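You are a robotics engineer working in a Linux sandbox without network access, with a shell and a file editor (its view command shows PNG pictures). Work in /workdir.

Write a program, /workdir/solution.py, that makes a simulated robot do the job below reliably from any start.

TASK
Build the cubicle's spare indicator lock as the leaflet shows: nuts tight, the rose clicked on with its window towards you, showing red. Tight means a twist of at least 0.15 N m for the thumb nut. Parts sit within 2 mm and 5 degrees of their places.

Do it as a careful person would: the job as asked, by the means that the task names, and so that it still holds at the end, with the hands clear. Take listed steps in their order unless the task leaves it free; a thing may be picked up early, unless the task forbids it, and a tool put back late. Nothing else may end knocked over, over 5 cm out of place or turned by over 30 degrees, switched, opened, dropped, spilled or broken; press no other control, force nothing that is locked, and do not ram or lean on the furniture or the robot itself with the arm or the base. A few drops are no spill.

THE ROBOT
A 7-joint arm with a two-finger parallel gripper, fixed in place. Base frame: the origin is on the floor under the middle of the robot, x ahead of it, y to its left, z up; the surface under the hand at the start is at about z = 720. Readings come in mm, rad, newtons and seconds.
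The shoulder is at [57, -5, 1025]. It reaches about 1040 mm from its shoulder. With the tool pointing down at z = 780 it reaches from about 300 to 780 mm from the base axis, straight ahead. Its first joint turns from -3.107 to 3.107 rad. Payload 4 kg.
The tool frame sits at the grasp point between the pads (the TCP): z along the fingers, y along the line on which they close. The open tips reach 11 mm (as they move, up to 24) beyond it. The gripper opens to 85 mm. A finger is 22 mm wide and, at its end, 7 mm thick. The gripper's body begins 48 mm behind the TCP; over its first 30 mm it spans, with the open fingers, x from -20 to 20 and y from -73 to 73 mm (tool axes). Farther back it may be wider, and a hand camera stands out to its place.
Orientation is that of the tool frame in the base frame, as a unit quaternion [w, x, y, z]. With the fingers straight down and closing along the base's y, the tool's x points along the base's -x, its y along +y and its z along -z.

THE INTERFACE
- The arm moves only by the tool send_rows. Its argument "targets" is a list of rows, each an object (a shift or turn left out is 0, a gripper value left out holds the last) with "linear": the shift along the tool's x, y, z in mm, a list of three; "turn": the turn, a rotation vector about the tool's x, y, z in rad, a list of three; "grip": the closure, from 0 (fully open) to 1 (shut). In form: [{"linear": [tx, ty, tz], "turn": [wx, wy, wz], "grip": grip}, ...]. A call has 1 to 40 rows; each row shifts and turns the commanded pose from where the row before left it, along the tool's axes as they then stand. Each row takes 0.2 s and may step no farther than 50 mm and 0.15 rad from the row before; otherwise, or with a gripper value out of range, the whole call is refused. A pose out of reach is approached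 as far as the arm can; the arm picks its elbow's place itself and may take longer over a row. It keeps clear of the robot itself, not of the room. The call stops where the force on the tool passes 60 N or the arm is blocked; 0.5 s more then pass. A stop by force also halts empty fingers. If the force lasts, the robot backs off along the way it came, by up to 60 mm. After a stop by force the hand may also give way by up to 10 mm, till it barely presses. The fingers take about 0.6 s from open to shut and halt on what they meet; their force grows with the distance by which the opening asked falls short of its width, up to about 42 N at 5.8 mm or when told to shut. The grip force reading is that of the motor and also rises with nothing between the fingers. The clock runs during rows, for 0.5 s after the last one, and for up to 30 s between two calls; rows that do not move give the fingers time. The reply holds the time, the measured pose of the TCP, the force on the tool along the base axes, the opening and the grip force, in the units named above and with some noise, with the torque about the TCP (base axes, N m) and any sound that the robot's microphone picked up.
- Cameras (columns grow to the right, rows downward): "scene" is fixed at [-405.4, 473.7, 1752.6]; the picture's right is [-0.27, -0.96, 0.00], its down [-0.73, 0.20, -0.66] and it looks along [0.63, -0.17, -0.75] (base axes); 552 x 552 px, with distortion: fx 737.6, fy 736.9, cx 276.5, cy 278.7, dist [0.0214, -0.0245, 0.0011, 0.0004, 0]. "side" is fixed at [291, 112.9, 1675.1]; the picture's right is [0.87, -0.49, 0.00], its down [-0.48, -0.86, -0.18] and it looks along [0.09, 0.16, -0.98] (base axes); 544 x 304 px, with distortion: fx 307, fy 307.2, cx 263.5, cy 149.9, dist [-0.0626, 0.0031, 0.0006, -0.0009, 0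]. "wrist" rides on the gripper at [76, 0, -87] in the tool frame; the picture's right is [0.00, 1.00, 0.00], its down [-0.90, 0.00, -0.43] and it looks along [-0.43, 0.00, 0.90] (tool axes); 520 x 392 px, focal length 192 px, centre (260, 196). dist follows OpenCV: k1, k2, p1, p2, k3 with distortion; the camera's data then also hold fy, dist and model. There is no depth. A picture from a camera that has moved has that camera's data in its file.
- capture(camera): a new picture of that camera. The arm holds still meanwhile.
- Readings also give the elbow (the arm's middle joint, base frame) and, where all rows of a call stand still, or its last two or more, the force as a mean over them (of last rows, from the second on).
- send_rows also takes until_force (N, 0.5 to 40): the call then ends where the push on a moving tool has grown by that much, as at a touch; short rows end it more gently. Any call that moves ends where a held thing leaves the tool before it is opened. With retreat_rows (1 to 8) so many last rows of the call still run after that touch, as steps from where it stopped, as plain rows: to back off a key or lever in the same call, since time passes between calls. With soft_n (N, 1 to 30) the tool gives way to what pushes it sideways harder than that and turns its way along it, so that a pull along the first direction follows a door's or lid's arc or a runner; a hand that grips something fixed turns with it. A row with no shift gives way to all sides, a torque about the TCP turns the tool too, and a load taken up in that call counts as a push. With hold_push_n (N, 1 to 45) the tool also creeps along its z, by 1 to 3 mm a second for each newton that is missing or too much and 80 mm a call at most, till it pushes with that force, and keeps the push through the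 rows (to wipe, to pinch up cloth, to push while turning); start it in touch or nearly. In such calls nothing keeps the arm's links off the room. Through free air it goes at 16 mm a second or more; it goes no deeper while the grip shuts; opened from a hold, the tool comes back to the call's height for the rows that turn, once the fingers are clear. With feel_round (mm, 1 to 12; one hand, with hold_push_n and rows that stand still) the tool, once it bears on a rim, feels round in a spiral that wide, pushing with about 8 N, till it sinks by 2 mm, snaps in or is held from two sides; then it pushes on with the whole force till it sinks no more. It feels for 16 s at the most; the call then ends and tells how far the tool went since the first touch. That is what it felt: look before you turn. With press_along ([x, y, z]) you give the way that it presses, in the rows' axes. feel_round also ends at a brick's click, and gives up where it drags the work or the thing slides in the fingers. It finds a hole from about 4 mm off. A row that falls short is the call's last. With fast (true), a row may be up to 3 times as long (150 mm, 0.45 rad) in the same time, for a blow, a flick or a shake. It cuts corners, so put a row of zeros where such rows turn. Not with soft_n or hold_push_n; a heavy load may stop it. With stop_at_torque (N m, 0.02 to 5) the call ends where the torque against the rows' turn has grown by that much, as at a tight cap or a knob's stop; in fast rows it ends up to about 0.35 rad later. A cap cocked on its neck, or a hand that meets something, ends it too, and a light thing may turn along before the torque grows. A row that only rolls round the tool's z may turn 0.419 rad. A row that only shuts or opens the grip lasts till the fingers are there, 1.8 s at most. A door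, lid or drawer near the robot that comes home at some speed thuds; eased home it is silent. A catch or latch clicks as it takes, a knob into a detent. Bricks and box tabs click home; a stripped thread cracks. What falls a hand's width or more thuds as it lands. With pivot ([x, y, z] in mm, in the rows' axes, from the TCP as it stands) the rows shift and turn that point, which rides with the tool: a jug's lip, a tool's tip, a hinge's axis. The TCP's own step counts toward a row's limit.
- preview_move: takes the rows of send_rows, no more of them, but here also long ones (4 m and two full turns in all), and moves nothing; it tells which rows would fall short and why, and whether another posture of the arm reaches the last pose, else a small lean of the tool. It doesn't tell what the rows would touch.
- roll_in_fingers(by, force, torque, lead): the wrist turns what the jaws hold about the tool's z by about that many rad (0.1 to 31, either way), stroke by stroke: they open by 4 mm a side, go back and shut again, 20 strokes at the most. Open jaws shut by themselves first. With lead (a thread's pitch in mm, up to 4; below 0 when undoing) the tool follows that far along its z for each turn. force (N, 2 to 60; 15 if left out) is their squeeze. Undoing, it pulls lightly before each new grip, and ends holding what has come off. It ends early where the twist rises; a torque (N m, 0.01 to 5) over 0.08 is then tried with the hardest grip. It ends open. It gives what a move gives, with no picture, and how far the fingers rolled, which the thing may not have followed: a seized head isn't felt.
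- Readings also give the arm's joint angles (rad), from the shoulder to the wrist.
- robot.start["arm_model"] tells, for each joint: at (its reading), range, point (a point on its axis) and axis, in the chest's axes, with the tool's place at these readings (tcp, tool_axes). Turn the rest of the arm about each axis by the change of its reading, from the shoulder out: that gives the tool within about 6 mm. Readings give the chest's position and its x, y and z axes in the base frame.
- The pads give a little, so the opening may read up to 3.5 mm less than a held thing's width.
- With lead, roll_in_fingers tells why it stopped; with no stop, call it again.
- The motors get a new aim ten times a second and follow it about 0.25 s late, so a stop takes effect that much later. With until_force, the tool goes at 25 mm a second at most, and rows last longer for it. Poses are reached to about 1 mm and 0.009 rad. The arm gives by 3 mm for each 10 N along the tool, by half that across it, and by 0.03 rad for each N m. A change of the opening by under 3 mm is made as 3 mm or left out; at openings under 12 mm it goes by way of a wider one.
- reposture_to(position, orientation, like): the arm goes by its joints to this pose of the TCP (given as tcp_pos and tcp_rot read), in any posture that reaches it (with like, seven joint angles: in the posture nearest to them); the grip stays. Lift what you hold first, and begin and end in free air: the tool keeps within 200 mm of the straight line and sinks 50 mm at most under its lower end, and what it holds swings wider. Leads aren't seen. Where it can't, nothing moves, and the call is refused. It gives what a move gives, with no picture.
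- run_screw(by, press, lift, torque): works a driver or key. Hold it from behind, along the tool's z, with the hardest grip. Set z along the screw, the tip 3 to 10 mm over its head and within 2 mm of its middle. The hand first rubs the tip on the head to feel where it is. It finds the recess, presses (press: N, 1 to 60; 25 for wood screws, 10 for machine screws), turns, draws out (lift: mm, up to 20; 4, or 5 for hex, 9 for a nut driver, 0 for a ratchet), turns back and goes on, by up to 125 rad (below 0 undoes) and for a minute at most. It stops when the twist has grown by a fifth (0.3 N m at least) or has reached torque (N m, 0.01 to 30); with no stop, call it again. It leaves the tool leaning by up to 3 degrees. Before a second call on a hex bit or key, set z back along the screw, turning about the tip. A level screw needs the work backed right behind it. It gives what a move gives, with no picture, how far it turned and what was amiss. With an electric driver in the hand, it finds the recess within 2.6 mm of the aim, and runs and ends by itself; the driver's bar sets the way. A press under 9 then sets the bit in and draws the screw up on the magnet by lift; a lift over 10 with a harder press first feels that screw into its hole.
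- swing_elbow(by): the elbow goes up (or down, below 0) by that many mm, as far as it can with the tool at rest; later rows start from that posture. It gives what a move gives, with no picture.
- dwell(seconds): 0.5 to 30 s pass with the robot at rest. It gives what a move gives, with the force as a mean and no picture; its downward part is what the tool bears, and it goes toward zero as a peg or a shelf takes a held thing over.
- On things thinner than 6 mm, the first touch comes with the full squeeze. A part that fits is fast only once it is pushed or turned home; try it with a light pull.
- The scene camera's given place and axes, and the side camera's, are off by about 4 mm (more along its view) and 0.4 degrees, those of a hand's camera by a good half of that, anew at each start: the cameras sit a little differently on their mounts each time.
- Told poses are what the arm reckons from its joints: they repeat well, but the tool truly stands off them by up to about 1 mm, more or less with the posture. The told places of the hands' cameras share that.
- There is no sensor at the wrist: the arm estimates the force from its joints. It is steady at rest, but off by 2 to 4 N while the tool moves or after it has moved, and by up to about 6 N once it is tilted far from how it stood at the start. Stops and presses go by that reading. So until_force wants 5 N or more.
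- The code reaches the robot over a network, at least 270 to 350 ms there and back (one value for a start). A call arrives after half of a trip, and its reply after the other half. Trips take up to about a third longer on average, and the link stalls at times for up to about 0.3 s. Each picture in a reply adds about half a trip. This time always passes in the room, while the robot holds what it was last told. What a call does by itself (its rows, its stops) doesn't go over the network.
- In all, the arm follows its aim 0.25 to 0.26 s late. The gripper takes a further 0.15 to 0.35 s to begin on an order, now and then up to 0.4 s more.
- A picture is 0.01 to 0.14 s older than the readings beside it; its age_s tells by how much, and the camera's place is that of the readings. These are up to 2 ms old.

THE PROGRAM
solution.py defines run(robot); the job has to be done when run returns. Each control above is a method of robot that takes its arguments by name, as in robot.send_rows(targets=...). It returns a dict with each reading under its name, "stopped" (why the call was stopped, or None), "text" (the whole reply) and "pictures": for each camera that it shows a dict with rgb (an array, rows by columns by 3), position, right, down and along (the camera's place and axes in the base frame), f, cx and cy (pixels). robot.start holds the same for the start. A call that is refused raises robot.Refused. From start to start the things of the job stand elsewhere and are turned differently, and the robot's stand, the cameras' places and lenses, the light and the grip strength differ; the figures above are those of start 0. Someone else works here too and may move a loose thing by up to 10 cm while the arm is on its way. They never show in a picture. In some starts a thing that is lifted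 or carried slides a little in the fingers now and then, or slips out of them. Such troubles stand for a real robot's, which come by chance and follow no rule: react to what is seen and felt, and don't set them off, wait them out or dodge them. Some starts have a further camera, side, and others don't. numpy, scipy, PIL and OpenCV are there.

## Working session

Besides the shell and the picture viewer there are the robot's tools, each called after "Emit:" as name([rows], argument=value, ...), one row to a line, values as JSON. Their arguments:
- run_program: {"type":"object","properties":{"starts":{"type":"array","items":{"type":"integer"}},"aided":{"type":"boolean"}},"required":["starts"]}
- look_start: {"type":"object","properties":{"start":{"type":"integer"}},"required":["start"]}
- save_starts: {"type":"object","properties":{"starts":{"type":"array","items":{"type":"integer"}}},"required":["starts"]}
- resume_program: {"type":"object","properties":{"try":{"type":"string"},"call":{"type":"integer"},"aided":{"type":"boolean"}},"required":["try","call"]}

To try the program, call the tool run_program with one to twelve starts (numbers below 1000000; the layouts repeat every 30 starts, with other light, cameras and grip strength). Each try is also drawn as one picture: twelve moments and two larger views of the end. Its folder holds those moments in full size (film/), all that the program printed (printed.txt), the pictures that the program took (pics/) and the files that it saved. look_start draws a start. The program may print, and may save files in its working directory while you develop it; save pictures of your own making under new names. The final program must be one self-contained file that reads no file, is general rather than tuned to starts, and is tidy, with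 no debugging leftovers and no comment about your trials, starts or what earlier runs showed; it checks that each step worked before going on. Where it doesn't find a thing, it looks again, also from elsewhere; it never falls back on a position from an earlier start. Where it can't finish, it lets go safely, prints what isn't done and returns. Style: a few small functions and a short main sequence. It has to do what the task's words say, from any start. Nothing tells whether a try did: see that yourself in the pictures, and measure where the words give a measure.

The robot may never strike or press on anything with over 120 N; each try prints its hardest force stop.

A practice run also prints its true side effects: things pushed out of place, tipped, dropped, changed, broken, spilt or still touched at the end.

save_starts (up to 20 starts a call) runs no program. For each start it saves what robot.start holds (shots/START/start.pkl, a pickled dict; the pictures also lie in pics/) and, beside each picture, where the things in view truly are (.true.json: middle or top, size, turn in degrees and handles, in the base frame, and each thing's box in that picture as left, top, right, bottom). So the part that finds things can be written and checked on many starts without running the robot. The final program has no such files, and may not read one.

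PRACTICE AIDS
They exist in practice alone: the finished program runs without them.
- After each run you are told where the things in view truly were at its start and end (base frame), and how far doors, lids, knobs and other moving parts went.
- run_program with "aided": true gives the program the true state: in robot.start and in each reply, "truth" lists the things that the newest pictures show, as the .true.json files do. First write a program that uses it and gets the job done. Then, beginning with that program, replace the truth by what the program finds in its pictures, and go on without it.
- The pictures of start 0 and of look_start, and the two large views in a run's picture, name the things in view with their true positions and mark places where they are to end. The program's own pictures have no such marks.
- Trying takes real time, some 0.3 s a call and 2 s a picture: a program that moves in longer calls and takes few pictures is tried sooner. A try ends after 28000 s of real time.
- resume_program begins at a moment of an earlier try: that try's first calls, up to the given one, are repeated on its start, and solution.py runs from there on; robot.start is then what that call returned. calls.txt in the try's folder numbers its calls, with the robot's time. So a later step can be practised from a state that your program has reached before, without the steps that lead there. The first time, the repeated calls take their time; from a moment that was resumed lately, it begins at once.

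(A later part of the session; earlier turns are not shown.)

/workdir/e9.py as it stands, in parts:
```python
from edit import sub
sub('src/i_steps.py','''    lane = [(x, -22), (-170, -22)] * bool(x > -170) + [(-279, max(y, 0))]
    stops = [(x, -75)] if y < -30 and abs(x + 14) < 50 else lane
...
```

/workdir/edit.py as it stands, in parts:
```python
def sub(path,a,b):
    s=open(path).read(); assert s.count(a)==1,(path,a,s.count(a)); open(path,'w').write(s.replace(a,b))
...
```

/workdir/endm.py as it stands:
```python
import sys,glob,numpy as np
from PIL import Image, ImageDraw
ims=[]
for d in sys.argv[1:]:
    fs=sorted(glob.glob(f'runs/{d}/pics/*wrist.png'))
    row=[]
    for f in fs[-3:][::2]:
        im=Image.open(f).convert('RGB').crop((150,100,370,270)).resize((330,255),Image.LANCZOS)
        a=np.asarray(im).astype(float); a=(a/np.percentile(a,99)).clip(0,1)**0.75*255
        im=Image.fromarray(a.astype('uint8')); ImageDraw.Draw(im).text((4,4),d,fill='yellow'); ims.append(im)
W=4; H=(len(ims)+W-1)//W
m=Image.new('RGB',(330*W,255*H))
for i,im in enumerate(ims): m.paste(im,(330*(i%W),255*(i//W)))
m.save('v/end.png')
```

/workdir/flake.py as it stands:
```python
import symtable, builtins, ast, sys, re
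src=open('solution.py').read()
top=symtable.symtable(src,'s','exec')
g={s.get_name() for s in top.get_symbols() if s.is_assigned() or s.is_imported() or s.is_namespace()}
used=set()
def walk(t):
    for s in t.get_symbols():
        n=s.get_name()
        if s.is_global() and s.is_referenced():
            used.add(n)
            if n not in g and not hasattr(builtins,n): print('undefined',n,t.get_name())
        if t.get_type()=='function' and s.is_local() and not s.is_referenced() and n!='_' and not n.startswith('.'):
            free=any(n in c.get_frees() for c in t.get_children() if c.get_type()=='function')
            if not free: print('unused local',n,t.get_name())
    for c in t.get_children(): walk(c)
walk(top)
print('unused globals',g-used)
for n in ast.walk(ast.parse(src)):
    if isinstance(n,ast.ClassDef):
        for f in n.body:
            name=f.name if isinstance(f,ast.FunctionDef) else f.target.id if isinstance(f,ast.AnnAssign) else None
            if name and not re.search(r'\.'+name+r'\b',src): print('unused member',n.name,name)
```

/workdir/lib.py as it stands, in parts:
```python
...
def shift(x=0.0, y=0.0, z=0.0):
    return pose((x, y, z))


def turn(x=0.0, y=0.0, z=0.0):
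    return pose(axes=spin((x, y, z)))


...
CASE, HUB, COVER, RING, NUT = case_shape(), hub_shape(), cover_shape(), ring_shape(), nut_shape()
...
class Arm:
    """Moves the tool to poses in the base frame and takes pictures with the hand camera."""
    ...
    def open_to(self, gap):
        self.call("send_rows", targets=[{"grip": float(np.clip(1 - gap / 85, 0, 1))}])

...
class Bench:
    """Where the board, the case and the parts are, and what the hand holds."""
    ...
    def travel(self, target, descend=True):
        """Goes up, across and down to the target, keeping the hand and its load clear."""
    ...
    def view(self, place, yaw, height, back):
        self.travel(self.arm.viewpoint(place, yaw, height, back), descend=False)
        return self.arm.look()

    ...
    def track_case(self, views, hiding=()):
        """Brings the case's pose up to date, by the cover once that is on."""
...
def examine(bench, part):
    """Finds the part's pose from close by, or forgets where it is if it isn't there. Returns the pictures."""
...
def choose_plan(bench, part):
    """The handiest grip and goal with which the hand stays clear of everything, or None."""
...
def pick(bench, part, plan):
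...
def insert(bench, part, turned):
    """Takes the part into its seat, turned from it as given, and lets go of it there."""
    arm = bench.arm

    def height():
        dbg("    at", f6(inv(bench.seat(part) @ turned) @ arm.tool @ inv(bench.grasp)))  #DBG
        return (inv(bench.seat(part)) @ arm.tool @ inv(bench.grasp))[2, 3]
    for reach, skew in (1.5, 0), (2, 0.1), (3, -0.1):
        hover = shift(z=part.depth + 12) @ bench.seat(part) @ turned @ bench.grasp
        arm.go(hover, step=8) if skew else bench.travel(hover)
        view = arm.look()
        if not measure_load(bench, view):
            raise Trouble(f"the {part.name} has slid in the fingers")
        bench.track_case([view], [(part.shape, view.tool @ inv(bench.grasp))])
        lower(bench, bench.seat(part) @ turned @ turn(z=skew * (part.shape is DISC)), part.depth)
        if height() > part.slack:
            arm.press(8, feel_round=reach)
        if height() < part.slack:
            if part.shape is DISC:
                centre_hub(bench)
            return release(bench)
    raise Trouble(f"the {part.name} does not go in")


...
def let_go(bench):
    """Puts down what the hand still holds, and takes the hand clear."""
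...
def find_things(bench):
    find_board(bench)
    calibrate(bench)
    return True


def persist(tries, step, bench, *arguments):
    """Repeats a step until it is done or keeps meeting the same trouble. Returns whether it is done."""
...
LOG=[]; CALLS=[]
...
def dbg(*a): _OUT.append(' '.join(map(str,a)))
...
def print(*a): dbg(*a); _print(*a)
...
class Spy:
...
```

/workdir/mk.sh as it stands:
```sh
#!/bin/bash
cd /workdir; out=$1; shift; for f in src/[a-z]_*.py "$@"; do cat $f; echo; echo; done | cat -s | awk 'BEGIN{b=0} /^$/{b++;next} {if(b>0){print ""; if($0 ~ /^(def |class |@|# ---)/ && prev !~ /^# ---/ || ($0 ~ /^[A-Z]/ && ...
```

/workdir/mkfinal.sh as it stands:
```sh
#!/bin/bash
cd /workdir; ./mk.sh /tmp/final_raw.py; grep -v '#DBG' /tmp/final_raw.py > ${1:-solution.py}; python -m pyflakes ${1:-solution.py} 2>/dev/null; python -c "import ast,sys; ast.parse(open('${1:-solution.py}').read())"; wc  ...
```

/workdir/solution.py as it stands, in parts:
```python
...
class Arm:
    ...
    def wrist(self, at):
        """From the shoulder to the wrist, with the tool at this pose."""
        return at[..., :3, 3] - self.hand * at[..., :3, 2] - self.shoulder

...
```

View /workdir/v/m.png

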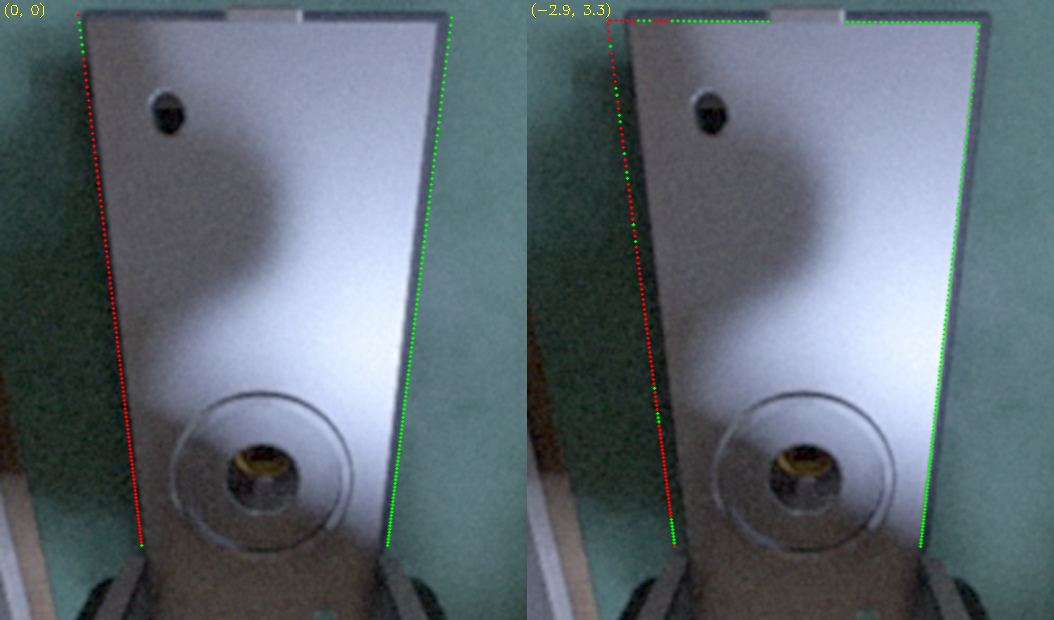

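```bash
cd /workdir && cat > e10.py <<'EOF'
from edit import sub
sub('src/i_steps.py','''        bench.track_case([view], [(part.shape, view.tool @ inv(bench.grasp))])
''','''        if part.shape is not COVER or abs(bench.grasp[0, 3]) < 12:  # held near an end, the cover hides the case
            bench.track_case([view], [(part.shape, view.tool @ inv(bench.grasp))])
''')
EOF
python e10.py; cat > x2.py <<'EOF'
def run(robot):
    try:
        b=Bench(Arm(Spy(robot))); find_things(b); arm=b.arm; p=b.parts[3]
        p.at=b.board@shift(0,-75,8); t0=_time.time()
        for k,(x,y,yaw) in enumerate([(2,-20,0.03),(0,6,-0.04),(-2,28,0.0),(3,57,0.06),(0,-42,0)]):
            if _time.time()-t0>2300: break
            if not p.fitted: examine(b,p)
            p.fitted=False
            plan=choose_plan(b,p); pick(b,p,plan)
            b.travel(b.board@shift(x,y,54)@turn(z=yaw)@b.grasp)
            arm.open_to(arm.gap+8); arm.open_to(0); b.load=None; let_go(b)
            dbg('######## drop',k,x,y,round(_time.time()-t0))
            ok=persist(8,fit_part,b,p); print(k,ok,arm.robot.n)
            if not ok: break
    finally:
        open('dbg.txt','w').write('\n'.join(_OUT)+'\n'); pickle.dump(LOG,open('log.pkl','wb')); pickle.dump(CALLS,open('calls.pkl','wb'))
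EOF
sed -i 's/arm.open_to(arm.gap+8); arm.open_to(0); b.load=None/arm.open_to(arm.gap+8); b.load=None/' x2.py
./mk.sh lib.py tail.py; ./mk.sh solution.py tail.py state.py x2.py
```

```text
(no output)
```

Emit:
resume_program(try="034_start249", call=163)

```text
start 249: the program crashed; ended at 1079 s after 245 calls; force stops 0; side effects: none; picture: runs/036_start249/film.png
truly, at the start (base frame, mm): click block middle [314.0, 359.0, 735.0], turned -108.0 degrees; crank hub middle [357.0, 254.0, 738.0], turned -113.0 degrees; sliding latch bar middle [421.0, 361.0, 736.0], turned -77.0 degrees; cover plate middle [509.0, 177.0, 739.0], turned -45.0 degrees; red and blue indicator disc middle [715.0, 171.0, 738.0], turned 133.0 degrees; thumb nut middle [433.0, 256.0, 735.0], turned 2.0 degrees; thumb nut middle [641.0, 149.0, 735.0], turned 166.0 degrees; window rose middle [713.0, 36.0, 736.0], turned -31.0 degrees; green work board middle [562.0, 230.0, 730.0], turned -45.0 degrees; lock case middle [597.0, 265.0, 750.0], turned -45.0 degrees
truly, at the end (base frame, mm): click block middle [573.0, 290.0, 749.0], turned -45.0 degrees; crank hub middle [592.0, 272.0, 752.0], turned -44.0 degrees; sliding latch bar middle [624.0, 240.0, 750.0], turned -45.0 degrees; cover plate middle [597.0, 266.0, 759.0], turned -45.0 degrees; red and blue indicator disc middle [714.0, 171.0, 738.0], turned 133.0 degrees; thumb nut middle [432.0, 257.0, 735.0], turned 2.0 degrees; thumb nut middle [640.0, 150.0, 735.0], turned 166.0 degrees; window rose middle [713.0, 37.0, 736.0], turned -31.0 degrees; lock case middle [597.0, 266.0, 750.0], turned -45.0 degrees; green work board middle [562.0, 231.0, 730.0], turned -45.0 degrees; lock leaflet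 middle [740.0, 395.0, 853.0], turned -45.0 degrees
Trouble: the cover is not where it was.
Trouble: the move ended early: stopped in row 7: the held thing left the tool; the commanded pose is now the measured one.
0 True 245
Traceback (most recent call last):
  File "solution.py", line 1617, in run
    plan=choose_plan(b,p); pick(b,p,plan)
                           ~~~~^^^^^^^^^^
  File "solution.py", line 1276, in pick
    arm, others, planned = bench.arm, bench.things(part), part.at @ plan.grasp
                                                                    ^^^^^^^^^^
AttributeError: 'NoneType' object has no attribute 'grasp'
```

```bash
cd /workdir && grep -v -e eased -e settle runs/036_start249/dbg.txt | cut -c1-190
```

```text
  examine cover 0.56 [-0.9, -74.9, 8.1, -0.6, 0.1, 0.0]
  twins 0.56 [np.float64(0.09), np.float64(0.31), np.float64(0.56)]
  plan cover cost 0.04 seats True room [4.7 3.5] 2.2 w 56 grasp [ 0.   0.  16.1] lean 0 tool lean/roll [[0.0, -66.0], [0.0, -71.0]]
  pregrasp [0.3, 0.3, 0.0, -0.0, 0.0, -0.0] 0.52
  gripped 55.9 29.0 [0.3, 0.2, 0.1, -0.2, -0.0, -0.3]
######## drop 0 2 -20 43
== ['cover'] t 475.4 call 19
  case 8 [0.1, 0.2, -0.2, 0.0, -0.0, -0.1] 0.42 0.41
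  case 3 [-0.1, -0.0, -0.4, 0.0, 0.0, -0.0] 0.46 0.45
board [562.9, 229.8, 728.6, 0.0, -0.0, -45.0] [-1.5, 0.0, 0.0, 0.0, -0.0, 0.0] 0.52 case [0.6, 49.9, -0.0, -0.0, 0.0, 0.0]
  find cover 1 0.57 [3.5, -20.8, 9.6, 0.7, -0.3, 2.4]
  examine cover 0.57 [3.4, -20.8, 9.6, 2.4, -0.3, 2.5]
  twins 0.57 [np.float64(0.07), np.float64(0.3), np.float64(0.57)]
    pressed 10 {} [-3.9, -1.1, 10.8] None []
    pressed 10 {} [-3.3, -0.1, 9.9] None []
    pressed 10 {} [-0.8, -2.7, 2.8] None []
    pressed 10 {} [3.2, -4.5, 9.9] None []
    pressed 10 {} [1.9, -3.1, 9.4] None []
    pressed 10 {} [5.4, -6.4, 9.3] None []
    pressed 10 {} [4.3, -7.5, 9.8] None []
    pressed 10 {} [6.9, -7.0, 7.7] None []
    pressed 10 {} [5.7, -5.2, 7.4] None []
    pressed 10 {} [4.7, -8.9, 10.0] None []
    pressed 10 {} [3.3, -6.3, 7.9] None []
    pressed 10 {} [3.4, -8.7, 7.8] None []
    pressed 10 {} [3.0, -9.4, 10.6] None []
    pressed 10 {} [4.3, -6.7, 6.8] None []
    resync [4.3, -2.9, 2.1, 0.4, 0.6, -0.6]
== ['cover'] t 638.0 call 82
  examine cover 0 False
Trouble: the cover is not where it was.
== ['cover'] t 669.1 call 91
  case 8 [-0.4, 0.1, -0.0, -0.0, -0.0, 0.1] 0.43 0.36
  case 3 [-0.0, 0.3, 0.1, 0.1, -0.0, -0.1] 0.46 0.42
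board [562.6, 230.2, 728.6, 0.0, -0.0, -45.0] [-0.5, 0.1, 0.0, 0.0, 0.0, -0.0] 0.52 case [0.6, 50.3, -0.0, -0.0, 0.0, 0.1]
  find cover 1 0.54 [-8.7, -21.3, 0.3, 0.3, 0.2, 0.1]
  examine cover 0.52 [-8.7, -21.5, -0.3, -0.3, 0.0, -0.1]
  twins 0.52 [np.float64(0.11), np.float64(0.29), np.float64(0.52)]
    pressed 10 {} [-3.4, -2.1, 8.7] None []
    pressed 10 {} [-3.0, -0.6, 9.7] None []
    pressed 10 {} [2.9, -3.5, 7.9] None []
    pressed 10 {} [6.2, -6.3, 8.9] None []
    pressed 10 {} [6.6, -6.4, 11.1] None []
    pressed 10 {} [3.0, -4.2, 9.5] None []
    pressed 10 {} [4.4, -4.4, 11.4] None []
    pressed 10 {} [3.7, -3.7, 10.3] None []
    pressed 10 {} [2.9, -4.3, 10.2] None []
    pressed 10 {} [2.3, -4.2, 9.8] None []
    pressed 10 {} [4.0, -8.9, 10.1] None []
    pressed 10 {} [3.1, -5.4, 10.1] None []
    pressed 10 {} [3.8, -5.2, 11.0] None []
    resync [4.4, -2.7, 0.1, 0.3, 0.2, -0.4]
== ['cover'] t 833.5 call 152
  examine cover 0.57 [-259.9, -0.8, -0.1, -0.4, -0.2, -3.6]
  twins 0.57 [np.float64(0.1), np.float64(0.33), np.float64(0.57)]
  plan cover cost 1.54 seats True room [5.4 3.5] 2.2 w 56 grasp [-48.    0.   16.1] lean 0 tool lean/roll [[0.0, -106.0], [0.0, -76.0]]
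  pregrasp [0.3, 0.2, 0.0, 0.0, -0.1, -0.1] 0.49
  gripped 55.9 28.8 [0.2, 0.2, 0.0, -0.2, -0.0, 0.1]
   !call 168 send_rows 871.5 [424.2, 395.9, 792.3] 0.7 stopped in row 7: the held thing left the tool []
Trouble: the move ended early: stopped in row 7: the held thing left the tool; the commanded pose is now the measured one.
== ['cover'] t 876.8 call 172
  case 8 [-0.5, -0.2, -0.1, -0.0, -0.0, -0.0] 0.44 0.35
  case 3 [0.0, 0.2, -0.0, 0.0, -0.0, -0.1] 0.45 0.44
board [562.2, 230.7, 728.6, 0.0, -0.0, -45.0] [-0.7, 0.1, 0.0, 0.0, -0.0, 0.0] 0.63 case [0.8, 50.1, -0.0, -0.0, 0.0, -0.1]
  find cover 1 0.5 [-217.4, 5.8, -0.1, 0.6, 0.3, -3.8]
  examine cover 0.53 [-217.2, 5.8, -0.1, -0.4, 0.1, -3.8]
  twins 0.53 [np.float64(0.1), np.float64(0.31), np.float64(0.53)]
    pressed 10 {} [-2.1, -1.7, 9.7] None []
    pressed 10 {} [2.7, -3.8, 9.5] None []
    pressed 10 {} [4.8, -5.3, 10.0] None []
    resync [2.4, -4.0, -0.5, 0.6, 0.2, 0.0]
== ['cover'] t 1006.5 call 214
  examine cover 0.53 [-260.1, 7.4, -0.1, -0.4, -0.3, -0.7]
  twins 0.53 [np.float64(0.07), np.float64(0.31), np.float64(0.53)]
  plan cover cost 1.54 seats True room [5.5 3.5] 2.2 w 56 grasp [-48.    0.   16.1] lean 0 tool lean/roll [[0.0, -103.0], [0.0, -76.0]]
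  pregrasp [-0.2, 0.3, 0.0, 0.0, -0.1, -0.1] 0.51
  gripped 55.9 28.8 [0.6, -0.5, 0.1, -0.1, 0.0, -0.1]
  held 55.9 [-0.2, 0.0, 0.0, -0.0, -0.1, 0.5] 0.55 [-0.2, 0.0, 0.2, -0.0, 0.1, 0.5] 0.56 
  lowered [0.2, -0.1, 3.4, -0.2, -0.1, -0.1] [-2.7, 0.0, 0.7]
    at [0.2, -0.1, 3.4, -0.2, -0.1, -0.1]
    at [0.2, -0.1, 3.4, -0.2, -0.1, -0.1]
== ['cover'] t 1066.4 call 238
  case 3 [-0.2, -0.5, -0.3, 0.0, 0.0, -0.0] 0.42 0.36
  sits cover [0.0, 0.4, 0.1, -0.5, -0.1, -0.3] 0.56 0.56
  twins 0.56 [np.float64(0.1), np.float64(0.31), np.float64(0.56)]
  case 3 [0.1, 0.4, 0.2, -0.0, -0.0, -0.2] 0.56 0.48
0 True 245
```

```bash
cd /workdir && ./mkfinal.sh; python flake.py | grep -v "unused local\|__init__"; awk 'length>120' solution.py; diff final_033.py solution.py; cp -r src src_037; cp solution.py final_037.py
```

```text
 1518  9927 74492 solution.py
unused globals {'GREEN', 'run'}
1355,1356c1355,1357
<     lane = [(x, -22), (-170, -22)] * bool(x > -170) + [(-279, max(y, 0))]
<     stops = [(x, -75)] if y < -30 and abs(x + 14) < 50 else lane
---
>     lane = y + 2 if apply(inv(bench.case), ring)[1] > 30 else -22  # along the case's back, or along its front
>     to_end = [(x, lane), (-170, lane)] * bool(x > -170) + [(-279, np.clip(y, 0, 80))]
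>     stops = [(x, -75)] if y < -30 and abs(x + 14) < 50 else to_end
1401c1402,1403
<         bench.track_case([view], [(part.shape, view.tool @ inv(bench.grasp))])
---
>         if part.shape is not COVER or abs(bench.grasp[0, 3]) < 12:  # held near an end, the cover hides the case
>             bench.track_case([view], [(part.shape, view.tool @ inv(bench.grasp))])
```

Emit:
run_program(starts=[250,251,252,253,254,255,256,257,258,259])

```text
start 250: the program ran to its end; ended at 1229 s after 374 calls; force stops 0; side effects: none; picture: runs/037_start250/film.png
truly, at the start (base frame, mm): click block middle [321.0, 511.0, 735.0], turned -64.0 degrees; crank hub middle [324.0, 385.0, 738.0], turned -165.0 degrees; sliding latch bar middle [389.0, 460.0, 736.0], turned -35.0 degrees; cover plate middle [438.0, 248.0, 739.0], turned -45.0 degrees; red and blue indicator disc middle [435.0, 489.0, 738.0], turned 59.0 degrees; thumb nut middle [481.0, 160.0, 735.0], turned 126.0 degrees; thumb nut middle [542.0, 183.0, 735.0], turned -179.0 degrees; window rose middle [600.0, 161.0, 736.0], turned 58.0 degrees; green work board middle [491.0, 301.0, 730.0], turned -45.0 degrees; lock case middle [527.0, 336.0, 750.0], turned -45.0 degrees; lock leaflet middle [657.0, 467.0, 853.0], turned -45.0 degrees
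truly, at the end (base frame, mm): click block middle [503.0, 360.0, 749.0], turned -45.0 degrees; crank hub middle [521.0, 342.0, 752.0], turned -44.0 degrees; sliding latch bar middle [553.0, 311.0, 750.0], turned -45.0 degrees; cover plate middle [527.0, 337.0, 759.0], turned -45.0 degrees; red and blue indicator disc middle [517.0, 346.0, 761.0], turned -44.0 degrees; thumb nut middle [478.0, 363.0, 765.0], turned 25.0 degrees; thumb nut middle [576.0, 310.0, 765.0], turned -174.0 degrees; window rose middle [517.0, 347.0, 766.0], turned -45.0 degrees; lock case middle [527.0, 337.0, 750.0], turned -45.0 degrees; green work board middle [491.0, 301.0, 730.0], turned -45.0 degrees; lock leaflet middle [657.0, 467.0, 853.0], turned -45.0 degrees
Trouble: the crank hub is not where it was.
The lock is assembled.

start 251: the program ran to its end; ended at 1468 s after 435 calls; force stops 0; side effects: none; picture: runs/037_start251/film.png
truly, at the start (base frame, mm): click block middle [284.0, 375.0, 732.0], turned 82.0 degrees; crank hub middle [143.0, 502.0, 734.0], turned -74.0 degrees; sliding latch bar middle [381.0, 537.0, 736.0], turned -14.0 degrees; cover plate middle [403.0, 354.0, 739.0], turned -45.0 degrees; red and blue indicator disc middle [547.0, 281.0, 738.0], turned 51.0 degrees; thumb nut middle [605.0, 386.0, 735.0], turned -6.0 degrees; thumb nut middle [547.0, 160.0, 735.0], turned 87.0 degrees; window rose middle [655.0, 339.0, 736.0], turned -72.0 degrees; green work board middle [456.0, 407.0, 730.0], turned -45.0 degrees; lock case middle [491.0, 442.0, 750.0], turned -45.0 degrees; lock leaflet middle [620.0, 582.0, 853.0], turned -45.0 degrees
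truly, at the end (base frame, mm): click block middle [468.0, 465.0, 749.0], turned -46.0 degrees; crank hub middle [486.0, 447.0, 752.0], turned -46.0 degrees; sliding latch bar middle [518.0, 415.0, 750.0], turned -46.0 degrees; cover plate middle [492.0, 442.0, 759.0], turned -46.0 degrees; red and blue indicator disc middle [481.0, 452.0, 761.0], turned -46.0 degrees; thumb nut middle [540.0, 415.0, 765.0], turned 173.0 degrees; thumb nut middle [443.0, 468.0, 765.0], turned -5.0 degrees; window rose middle [482.0, 452.0, 766.0], turned -46.0 degrees; lock case middle [492.0, 442.0, 750.0], turned -45.0 degrees; green work board middle [456.0, 407.0, 730.0], turned -45.0 degrees; lock leaflet middle [620.0, 582.0, 853.0], turned -45.0 degrees
The lock is assembled.

start 252: the program ran to its end; ended at 1235 s after 379 calls; force stops 0; side effects: none; picture: runs/037_start252/film.png
truly, at the start (base frame, mm): click block middle [487.0, 193.0, 735.0], turned -77.0 degrees; crank hub middle [334.0, 546.0, 738.0], turned -23.0 degrees; sliding latch bar middle [416.0, 529.0, 736.0], turned -106.0 degrees; cover plate middle [438.0, 318.0, 739.0], turned -45.0 degrees; red and blue indicator disc middle [570.0, 81.0, 729.0], turned -77.0 degrees; thumb nut middle [379.0, 400.0, 735.0], turned -135.0 degrees; thumb nut middle [539.0, 181.0, 735.0], turned -7.0 degrees; window rose middle [650.0, 263.0, 736.0], turned 173.0 degrees; green work board middle [491.0, 371.0, 730.0], turned -45.0 degrees; lock case middle [527.0, 407.0, 750.0], turned -45.0 degrees
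truly, at the end (base frame, mm): click block middle [503.0, 430.0, 749.0], turned -45.0 degrees; crank hub middle [521.0, 413.0, 752.0], turned -45.0 degrees; sliding latch bar middle [553.0, 380.0, 750.0], turned -45.0 degrees; cover plate middle [526.0, 407.0, 759.0], turned -45.0 degrees; red and blue indicator disc middle [516.0, 417.0, 761.0], turned -45.0 degrees; thumb nut middle [575.0, 381.0, 765.0], turned 60.0 degrees; thumb nut middle [478.0, 433.0, 765.0], turned 53.0 degrees; window rose middle [516.0, 417.0, 766.0], turned -44.0 degrees; lock case middle [526.0, 407.0, 750.0], turned -45.0 degrees; green work board middle [491.0, 371.0, 730.0], turned -45.0 degrees; lock leaflet middle [720.0, 475.0, 853.0], turned -45.0 degrees
The lock is assembled.

start 253: the program ran to its end; ended at 1180 s after 357 calls; force stops 0; side effects: none; picture: runs/037_start253/film.png
truly, at the start (base frame, mm): click block middle [356.0, 189.0, 735.0], turned -7.0 degrees; crank hub middle [329.0, 362.0, 738.0], turned -61.0 degrees; sliding latch bar middle [419.0, 320.0, 736.0], turned 168.0 degrees; cover plate middle [474.0, 142.0, 739.0], turned -45.0 degrees; red and blue indicator disc middle [671.0, 156.0, 738.0], turned -178.0 degrees; thumb nut middle [641.0, -45.0, 735.0], turned -116.0 degrees; thumb nut middle [510.0, 45.0, 735.0], turned 3.0 degrees; window rose middle [730.0, 108.0, 736.0], turned 109.0 degrees; green work board middle [527.0, 195.0, 730.0], turned -45.0 degrees; lock case middle [562.0, 230.0, 750.0], turned -45.0 degrees; lock leaflet middle [693.0, 361.0, 853.0], turned -45.0 degrees
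truly, at the end (base frame, mm): click block middle [539.0, 253.0, 749.0], turned -46.0 degrees; crank hub middle [557.0, 236.0, 752.0], turned -44.0 degrees; sliding latch bar middle [590.0, 203.0, 750.0], turned -45.0 degrees; cover plate middle [563.0, 230.0, 759.0], turned -45.0 degrees; red and blue indicator disc middle [553.0, 240.0, 761.0], turned -44.0 degrees; thumb nut middle [612.0, 204.0, 765.0], turned -130.0 degrees; thumb nut middle [514.0, 256.0, 765.0], turned -140.0 degrees; window rose middle [553.0, 240.0, 766.0], turned -46.0 degrees; lock case middle [563.0, 230.0, 750.0], turned -45.0 degrees; green work board middle [527.0, 195.0, 730.0], turned -45.0 degrees; lock leaflet middle [693.0, 361.0, 853.0], turned -45.0 degrees
The lock is assembled.

start 254: the program ran to its end; ended at 1198 s after 357 calls; force stops 0; side effects: none; picture: runs/037_start254/film.png
truly, at the start (base frame, mm): click block middle [372.0, 499.0, 735.0], turned -47.0 degrees; crank hub middle [447.0, 532.0, 738.0], turned -35.0 degrees; sliding latch bar middle [417.0, 454.0, 736.0], turned 159.0 degrees; cover plate middle [474.0, 283.0, 739.0], turned -45.0 degrees; red and blue indicator disc middle [597.0, 77.0, 738.0], turned 22.0 degrees; thumb nut middle [687.0, 279.0, 735.0], turned 4.0 degrees; thumb nut middle [580.0, 134.0, 735.0], turned 118.0 degrees; window rose middle [689.0, 190.0, 736.0], turned -94.0 degrees; green work board middle [527.0, 336.0, 730.0], turned -45.0 degrees
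truly, at the end (base frame, mm): click block middle [539.0, 395.0, 749.0], turned -45.0 degrees; crank hub middle [557.0, 377.0, 752.0], turned -43.0 degrees; sliding latch bar middle [589.0, 345.0, 750.0], turned -45.0 degrees; cover plate middle [562.0, 372.0, 759.0], turned -44.0 degrees; red and blue indicator disc middle [552.0, 381.0, 761.0], turned -44.0 degrees; thumb nut middle [611.0, 345.0, 765.0], turned -133.0 degrees; thumb nut middle [513.0, 397.0, 765.0], turned 95.0 degrees; window rose middle [552.0, 381.0, 766.0], turned -45.0 degrees; lock case middle [562.0, 371.0, 750.0], turned -45.0 degrees; green work board middle [527.0, 336.0, 730.0], turned -45.0 degrees; lock leaflet middle [684.0, 514.0, 853.0], turned -45.0 degrees
The lock is assembled.

start 255: the program ran to its end; ended at 1321 s after 391 calls; force stops 0; side effects: none; picture: runs/037_start255/film.png
truly, at the start (base frame, mm): click block middle [473.0, 684.0, 735.0], turned -91.0 degrees; crank hub middle [302.0, 527.0, 738.0], turned 164.0 degrees; sliding latch bar middle [413.0, 599.0, 736.0], turned -111.0 degrees; cover plate middle [474.0, 424.0, 739.0], turned -45.0 degrees; red and blue indicator disc middle [631.0, 342.0, 738.0], turned 90.0 degrees; thumb nut middle [571.0, 381.0, 735.0], turned 29.0 degrees; thumb nut middle [583.0, 299.0, 735.0], turned 27.0 degrees; window rose middle [617.0, 198.0, 736.0], turned -149.0 degrees; green work board middle [527.0, 477.0, 730.0], turned -45.0 degrees; lock case middle [562.0, 513.0, 750.0], turned -45.0 degrees
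truly, at the end (base frame, mm): click block middle [539.0, 536.0, 749.0], turned -44.0 degrees; crank hub middle [557.0, 519.0, 752.0], turned -43.0 degrees; sliding latch bar middle [589.0, 486.0, 750.0], turned -44.0 degrees; cover plate middle [563.0, 513.0, 759.0], turned -44.0 degrees; red and blue indicator disc middle [552.0, 523.0, 761.0], turned -42.0 degrees; thumb nut middle [513.0, 539.0, 765.0], turned 76.0 degrees; thumb nut middle [611.0, 487.0, 765.0], turned -30.0 degrees; window rose middle [553.0, 523.0, 766.0], turned -44.0 degrees; lock case middle [562.0, 513.0, 750.0], turned -45.0 degrees; green work board middle [527.0, 478.0, 730.0], turned -45.0 degrees; lock leaflet middle [693.0, 643.0, 853.0], turned -45.0 degrees
Trouble: the left nut is not where it was.
The lock is assembled.

start 256: the program ran to its end; ended at 1203 s after 361 calls; force stops 0; side effects: none; picture: runs/037_start256/film.png
truly, at the start (base frame, mm): click block middle [337.0, 361.0, 735.0], turned -160.0 degrees; crank hub middle [291.0, 251.0, 738.0], turned -76.0 degrees; sliding latch bar middle [438.0, 325.0, 736.0], turned -89.0 degrees; cover plate middle [474.0, 141.0, 739.0], turned -45.0 degrees; red and blue indicator disc middle [790.0, 98.0, 738.0], turned 68.0 degrees; thumb nut middle [690.0, 165.0, 735.0], turned -139.0 degrees; thumb nut middle [549.0, 69.0, 735.0], turned -97.0 degrees; window rose middle [702.0, 47.0, 736.0], turned 29.0 degrees; green work board middle [527.0, 194.0, 730.0], turned -45.0 degrees; lock case middle [562.0, 230.0, 750.0], turned -45.0 degrees
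truly, at the end (base frame, mm): click block middle [539.0, 253.0, 749.0], turned -45.0 degrees; crank hub middle [557.0, 235.0, 752.0], turned -45.0 degrees; sliding latch bar middle [590.0, 203.0, 750.0], turned -44.0 degrees; cover plate middle [564.0, 230.0, 759.0], turned -45.0 degrees; red and blue indicator disc middle [553.0, 240.0, 761.0], turned -45.0 degrees; thumb nut middle [612.0, 204.0, 765.0], turned 25.0 degrees; thumb nut middle [514.0, 256.0, 765.0], turned 170.0 degrees; window rose middle [554.0, 239.0, 766.0], turned -45.0 degrees; lock case middle [563.0, 230.0, 750.0], turned -45.0 degrees; green work board middle [527.0, 194.0, 730.0], turned -45.0 degrees; lock leaflet middle [693.0, 360.0, 853.0], turned -45.0 degrees
The lock is assembled.

start 257: the program ran to its end; ended at 1318 s after 401 calls; force stops 0; side effects: none; picture: runs/037_start257/film.png
truly, at the start (base frame, mm): click block middle [380.0, 284.0, 733.0], turned 126.0 degrees; crank hub middle [273.0, 439.0, 738.0], turned 49.0 degrees; sliding latch bar middle [409.0, 459.0, 736.0], turned -92.0 degrees; cover plate middle [474.0, 283.0, 739.0], turned -45.0 degrees; red and blue indicator disc middle [626.0, 257.0, 738.0], turned 20.0 degrees; thumb nut middle [513.0, 187.0, 735.0], turned -141.0 degrees; thumb nut middle [636.0, 105.0, 735.0], turned -166.0 degrees; window rose middle [665.0, 178.0, 736.0], turned -41.0 degrees; green work board middle [527.0, 336.0, 730.0], turned -45.0 degrees; lock case middle [562.0, 371.0, 750.0], turned -45.0 degrees; lock leaflet middle [693.0, 502.0, 853.0], turned -45.0 degrees
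truly, at the end (base frame, mm): click block middle [539.0, 395.0, 749.0], turned -44.0 degrees; crank hub middle [557.0, 377.0, 752.0], turned -45.0 degrees; sliding latch bar middle [590.0, 344.0, 750.0], turned -45.0 degrees; cover plate middle [563.0, 372.0, 759.0], turned -45.0 degrees; red and blue indicator disc middle [553.0, 381.0, 761.0], turned -45.0 degrees; thumb nut middle [612.0, 345.0, 765.0], turned 53.0 degrees; thumb nut middle [514.0, 397.0, 765.0], turned -161.0 degrees; window rose middle [553.0, 382.0, 766.0], turned -45.0 degrees; lock case middle [563.0, 371.0, 750.0], turned -45.0 degrees; green work board middle [527.0, 336.0, 730.0], turned -45.0 degrees; lock leaflet middle [693.0, 502.0, 853.0], turned -45.0 degrees
The lock is assembled.

start 258: the program ran to its end; ended at 1257 s after 372 calls; force stops 0; side effects: none; picture: runs/037_start258/film.png
truly, at the start (base frame, mm): click block middle [213.0, 543.0, 735.0], turned 143.0 degrees; crank hub middle [401.0, 609.0, 738.0], turned 132.0 degrees; sliding latch bar middle [351.0, 584.0, 736.0], turned -18.0 degrees; cover plate middle [403.0, 354.0, 739.0], turned -45.0 degrees; red and blue indicator disc middle [619.0, 299.0, 738.0], turned 17.0 degrees; thumb nut middle [595.0, 250.0, 735.0], turned -118.0 degrees; thumb nut middle [638.0, 378.0, 735.0], turned 140.0 degrees; window rose middle [527.0, 211.0, 736.0], turned 67.0 degrees
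truly, at the end (base frame, mm): click block middle [468.0, 466.0, 749.0], turned -45.0 degrees; crank hub middle [486.0, 448.0, 752.0], turned -45.0 degrees; sliding latch bar middle [518.0, 415.0, 750.0], turned -45.0 degrees; cover plate middle [491.0, 442.0, 759.0], turned -45.0 degrees; red and blue indicator disc middle [482.0, 452.0, 761.0], turned -45.0 degrees; thumb nut middle [540.0, 416.0, 765.0], turned -95.0 degrees; thumb nut middle [443.0, 468.0, 765.0], turned -70.0 degrees; window rose middle [481.0, 452.0, 766.0], turned -45.0 degrees; lock case middle [491.0, 442.0, 750.0], turned -45.0 degrees; green work board middle [456.0, 407.0, 730.0], turned -45.0 degrees; lock leaflet middle [628.0, 574.0, 853.0], turned -46.0 degrees
Trouble: the click block is no longer where it was.
The lock is assembled.

start 259: the program ran to its end; ended at 1423 s after 425 calls; force stops 0; side effects: none; picture: runs/037_start259/film.png
truly, at the start (base frame, mm): click block middle [597.0, 164.0, 735.0], turned 39.0 degrees; crank hub middle [351.0, 465.0, 738.0], turned 119.0 degrees; sliding latch bar middle [454.0, 404.0, 736.0], turned -21.0 degrees; cover plate middle [474.0, 212.0, 739.0], turned -45.0 degrees; red and blue indicator disc middle [527.0, 86.0, 738.0], turned -158.0 degrees; thumb nut middle [480.0, 112.0, 731.0], turned -171.0 degrees; thumb nut middle [613.0, -21.0, 731.0], turned 165.0 degrees; window rose middle [610.0, 60.0, 736.0], turned -26.0 degrees; green work board middle [527.0, 265.0, 730.0], turned -45.0 degrees; lock case middle [562.0, 301.0, 750.0], turned -45.0 degrees; lock leaflet middle [693.0, 431.0, 853.0], turned -45.0 degrees
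truly, at the end (base frame, mm): click block middle [539.0, 324.0, 749.0], turned -44.0 degrees; sliding latch bar middle [590.0, 274.0, 750.0], turned -45.0 degrees; cover plate middle [563.0, 301.0, 759.0], turned -45.0 degrees; red and blue indicator disc middle [553.0, 311.0, 761.0], turned -45.0 degrees; thumb nut middle [611.0, 275.0, 765.0], turned -164.0 degrees; thumb nut middle [514.0, 327.0, 765.0], turned 66.0 degrees; window rose middle [553.0, 311.0, 766.0], turned -45.0 degrees; lock case middle [562.0, 301.0, 750.0], turned -45.0 degrees; green work board middle [527.0, 265.0, 730.0], turned -45.0 degrees; lock leaflet middle [693.0, 431.0, 853.0], turned -45.0 degrees
The lock is assembled.
```

```bash
cd /workdir && python endm.py $(cd runs; ls -d 037_start*); python - <<'EOF'
import glob
from PIL import Image, ImageDraw
import numpy as np
fs=sorted(glob.glob('runs/037_start259/pics/*wrist.png')); print(len(fs))
sel=fs[-46:-6:2]
m=Image.new('RGB',(260*5,200*4))
for i,f in enumerate(sel):
    a=np.asarray(Image.open(f).convert('RGB').crop((160,105,360,260)).resize((260,200),Image.LANCZOS)).astype(float)
    im=Image.fromarray(((a/np.percentile(a,99)).clip(0,1)**0.75*255).astype('uint8')); ImageDraw.Draw(im).text((4,4),f[-13:],fill='yellow'); m.paste(im,(260*(i%5),200*(i//5)))
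m.save('v/m.png')
EOF
cat > meas2.py <<'EOF'
import numpy as np
E={250:[(527,337),(503,360,749,-45),(521,342,752,-44),(553,311,750,-45),(527,337,759,-45),(517,346,761,-44),(478,363,765),(576,310,765),(517,347,766,-45)],
251:[(492,442),(468,465,749,-46),(486,447,752,-46),(518,415,750,-46),(492,442,759,-46),(481,452,761,-46),(443,468,765),(540,415,765),(482,452,766,-46)],
252:[(526,407),(503,430,749,-45),(521,413,752,-45),(553,380,750,-45),(526,407,759,-45),(516,417,761,-45),(478,433,765),(575,381,765),(516,417,766,-44)],
253:[(563,230),(539,253,749,-46),(557,236,752,-44),(590,203,750,-45),(563,230,759,-45),(553,240,761,-44),(514,256,765),(612,204,765),(553,240,766,-46)],
254:[(562,371),(539,395,749,-45),(557,377,752,-43),(589,345,750,-45),(562,372,759,-44),(552,381,761,-44),(513,397,765),(611,345,765),(552,381,766,-45)],
255:[(562,513),(539,536,749,-44),(557,519,752,-43),(589,486,750,-44),(563,513,759,-44),(552,523,761,-42),(513,539,765),(611,487,765),(553,523,766,-44)],
256:[(563,230),(539,253,749,-45),(557,235,752,-45),(590,203,750,-44),(564,230,759,-45),(553,240,761,-45),(514,256,765),(612,204,765),(554,239,766,-45)],
257:[(563,371),(539,395,749,-44),(557,377,752,-45),(590,344,750,-45),(563,372,759,-45),(553,381,761,-45),(514,397,765),(612,345,765),(553,382,766,-45)],
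258:[(491,442),(468,466,749,-45),(486,448,752,-45),(518,415,750,-45),(491,442,759,-45),(482,452,761,-45),(443,468,765),(540,416,765),(481,452,766,-45)],
259:[(562,301),(539,324,749,-44),(np.nan,np.nan,752),(590,274,750,-45),(563,301,759,-45),(553,311,761,-45),(514,327,765),(611,275,765),(553,311,766,-45)]}
nom=[(-36+2.725,0),(-14+5.725,0),(37.75-.125,0),(0,0),(-14,0),(-53,-16),(53,16),(-14,0)]
c=np.sqrt(.5); R=np.array([[c,-c],[c,c]])
for s,e in E.items():
    d=[np.linalg.norm(R@(np.array(p[:2])-e[0])-n) for p,n in zip(e[1:],nom)]
    print(s,np.round(d,1),'max yaw',max(abs(p[3]+45) for p in e[1:] if len(p)==4))
EOF
python meas2.py; cmp solution.py runs/037_start259/solution.py && echo same
```

```text
109
250 [0.7 0.9 0.9 0.  0.9 0.3 0.9 0.1] max yaw 1
251 [0.7 0.9 0.7 0.  1.1 0.3 1.2 0.1] max yaw 1
252 [0.7 0.9 0.6 0.  0.1 0.8 0.3 0.1] max yaw 1
253 [0.7 0.2 0.6 0.  0.1 0.3 0.3 0.1] max yaw 1
254 [0.7 0.9 0.7 1.  0.1 0.3 0.3 0.1] max yaw 2
255 [0.7 0.9 0.6 1.  0.1 0.3 0.3 0.9] max yaw 3
256 [0.7 0.9 0.6 1.  0.1 0.3 0.3 1.3] max yaw 1
257 [0.7 0.2 0.6 1.  0.1 0.3 0.3 1.1] max yaw 1
258 [0.7 0.9 0.6 0.  0.9 0.8 0.3 0.1] max yaw 0
259 [0.7 nan 1.4 1.  0.9 0.8 0.3 0.9] max yaw 1
same
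```

View /workdir/v/m.png

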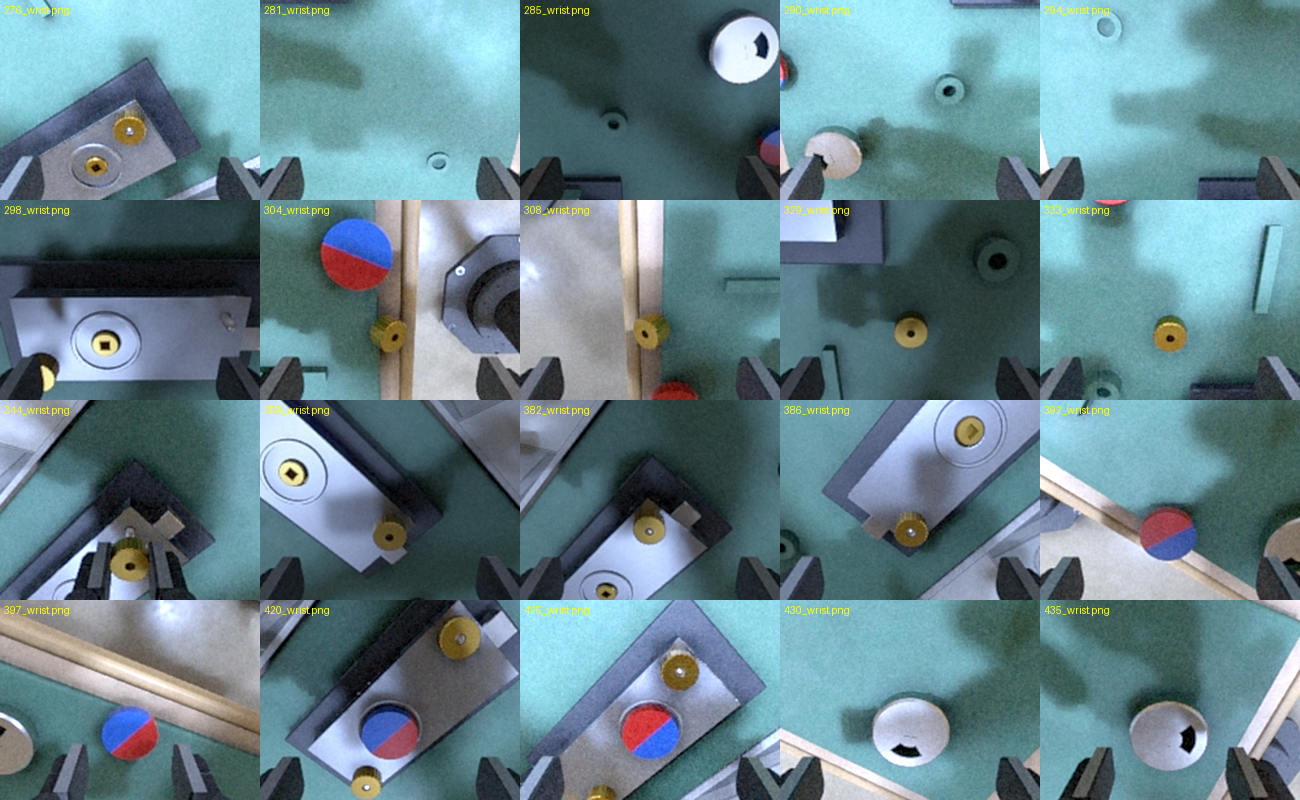

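View /workdir/v/end.png

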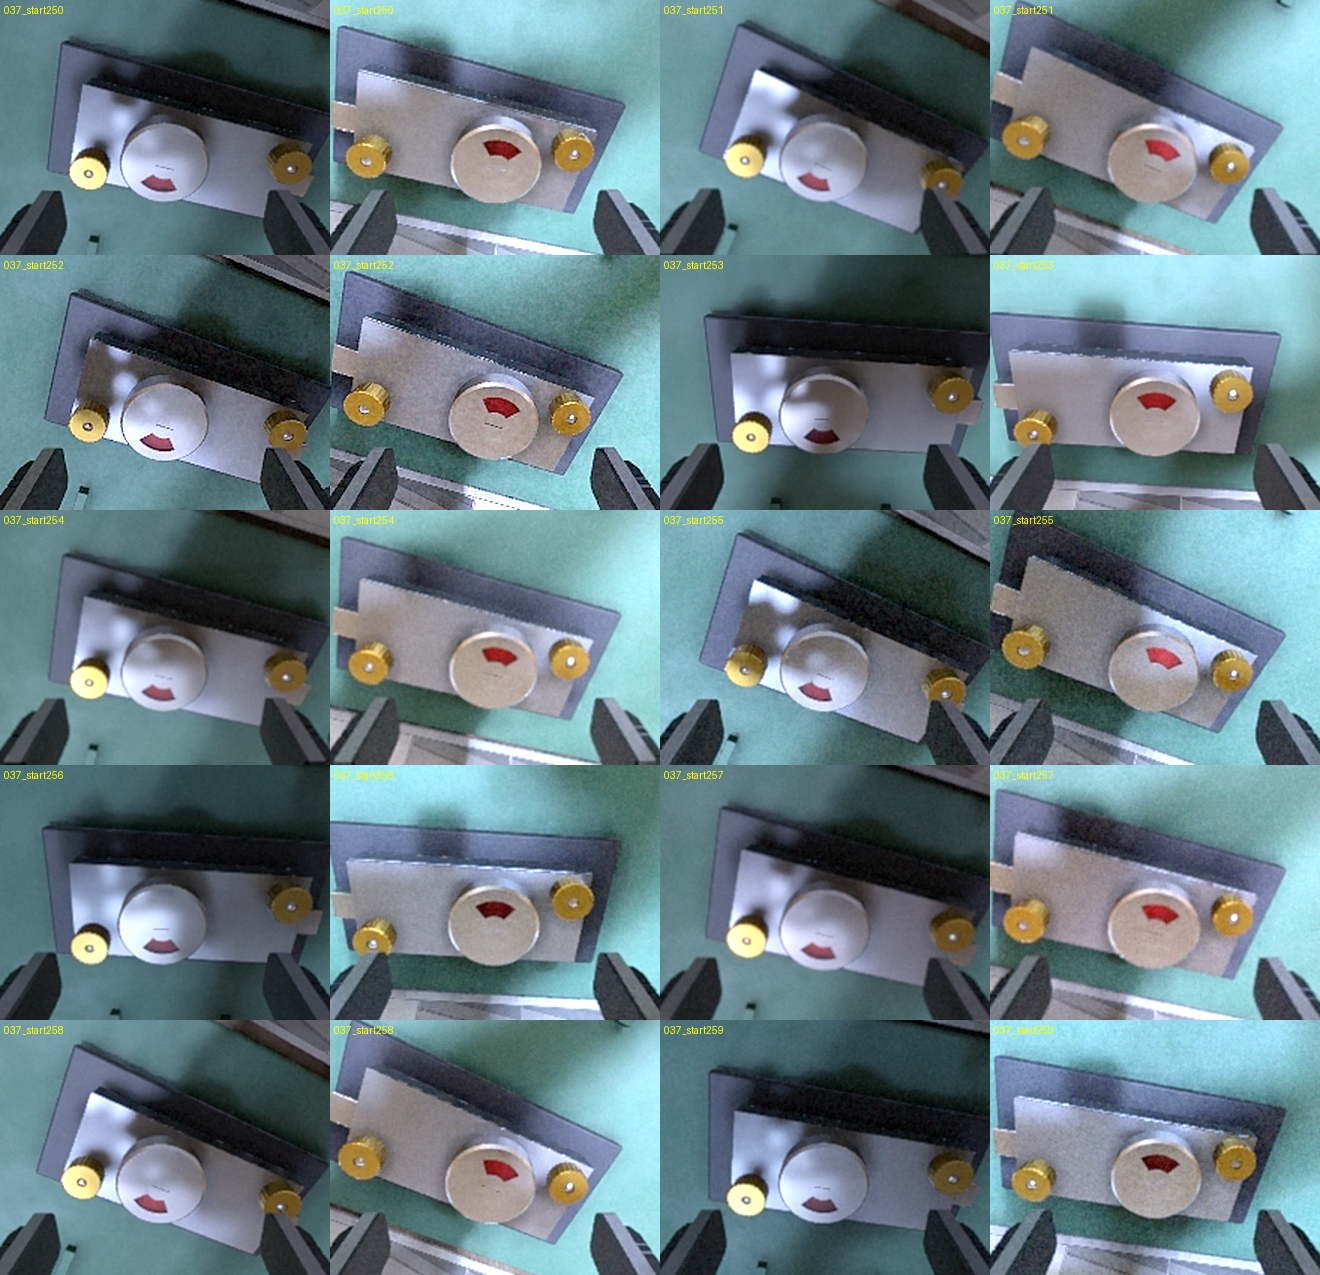

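```bash
cd /workdir && cmp solution.py final_037.py && grep -n -i -E "dbg|truth|open\(|pickle|trial|start [0-9]" solution.py; tail -10 solution.py
```

```text
def run(robot):
    bench = Bench(Arm(robot))
    if persist(4, find_things, bench):
        all(persist(16, fit_part, bench, part) for part in bench.parts)
        with suppress(Trouble):
            bench.go_home()
    missing = [part.name for part in bench.parts if not part.fitted]
    print(f"Not fitted: {', '.join(missing)}." if missing else "The lock is assembled.")
```

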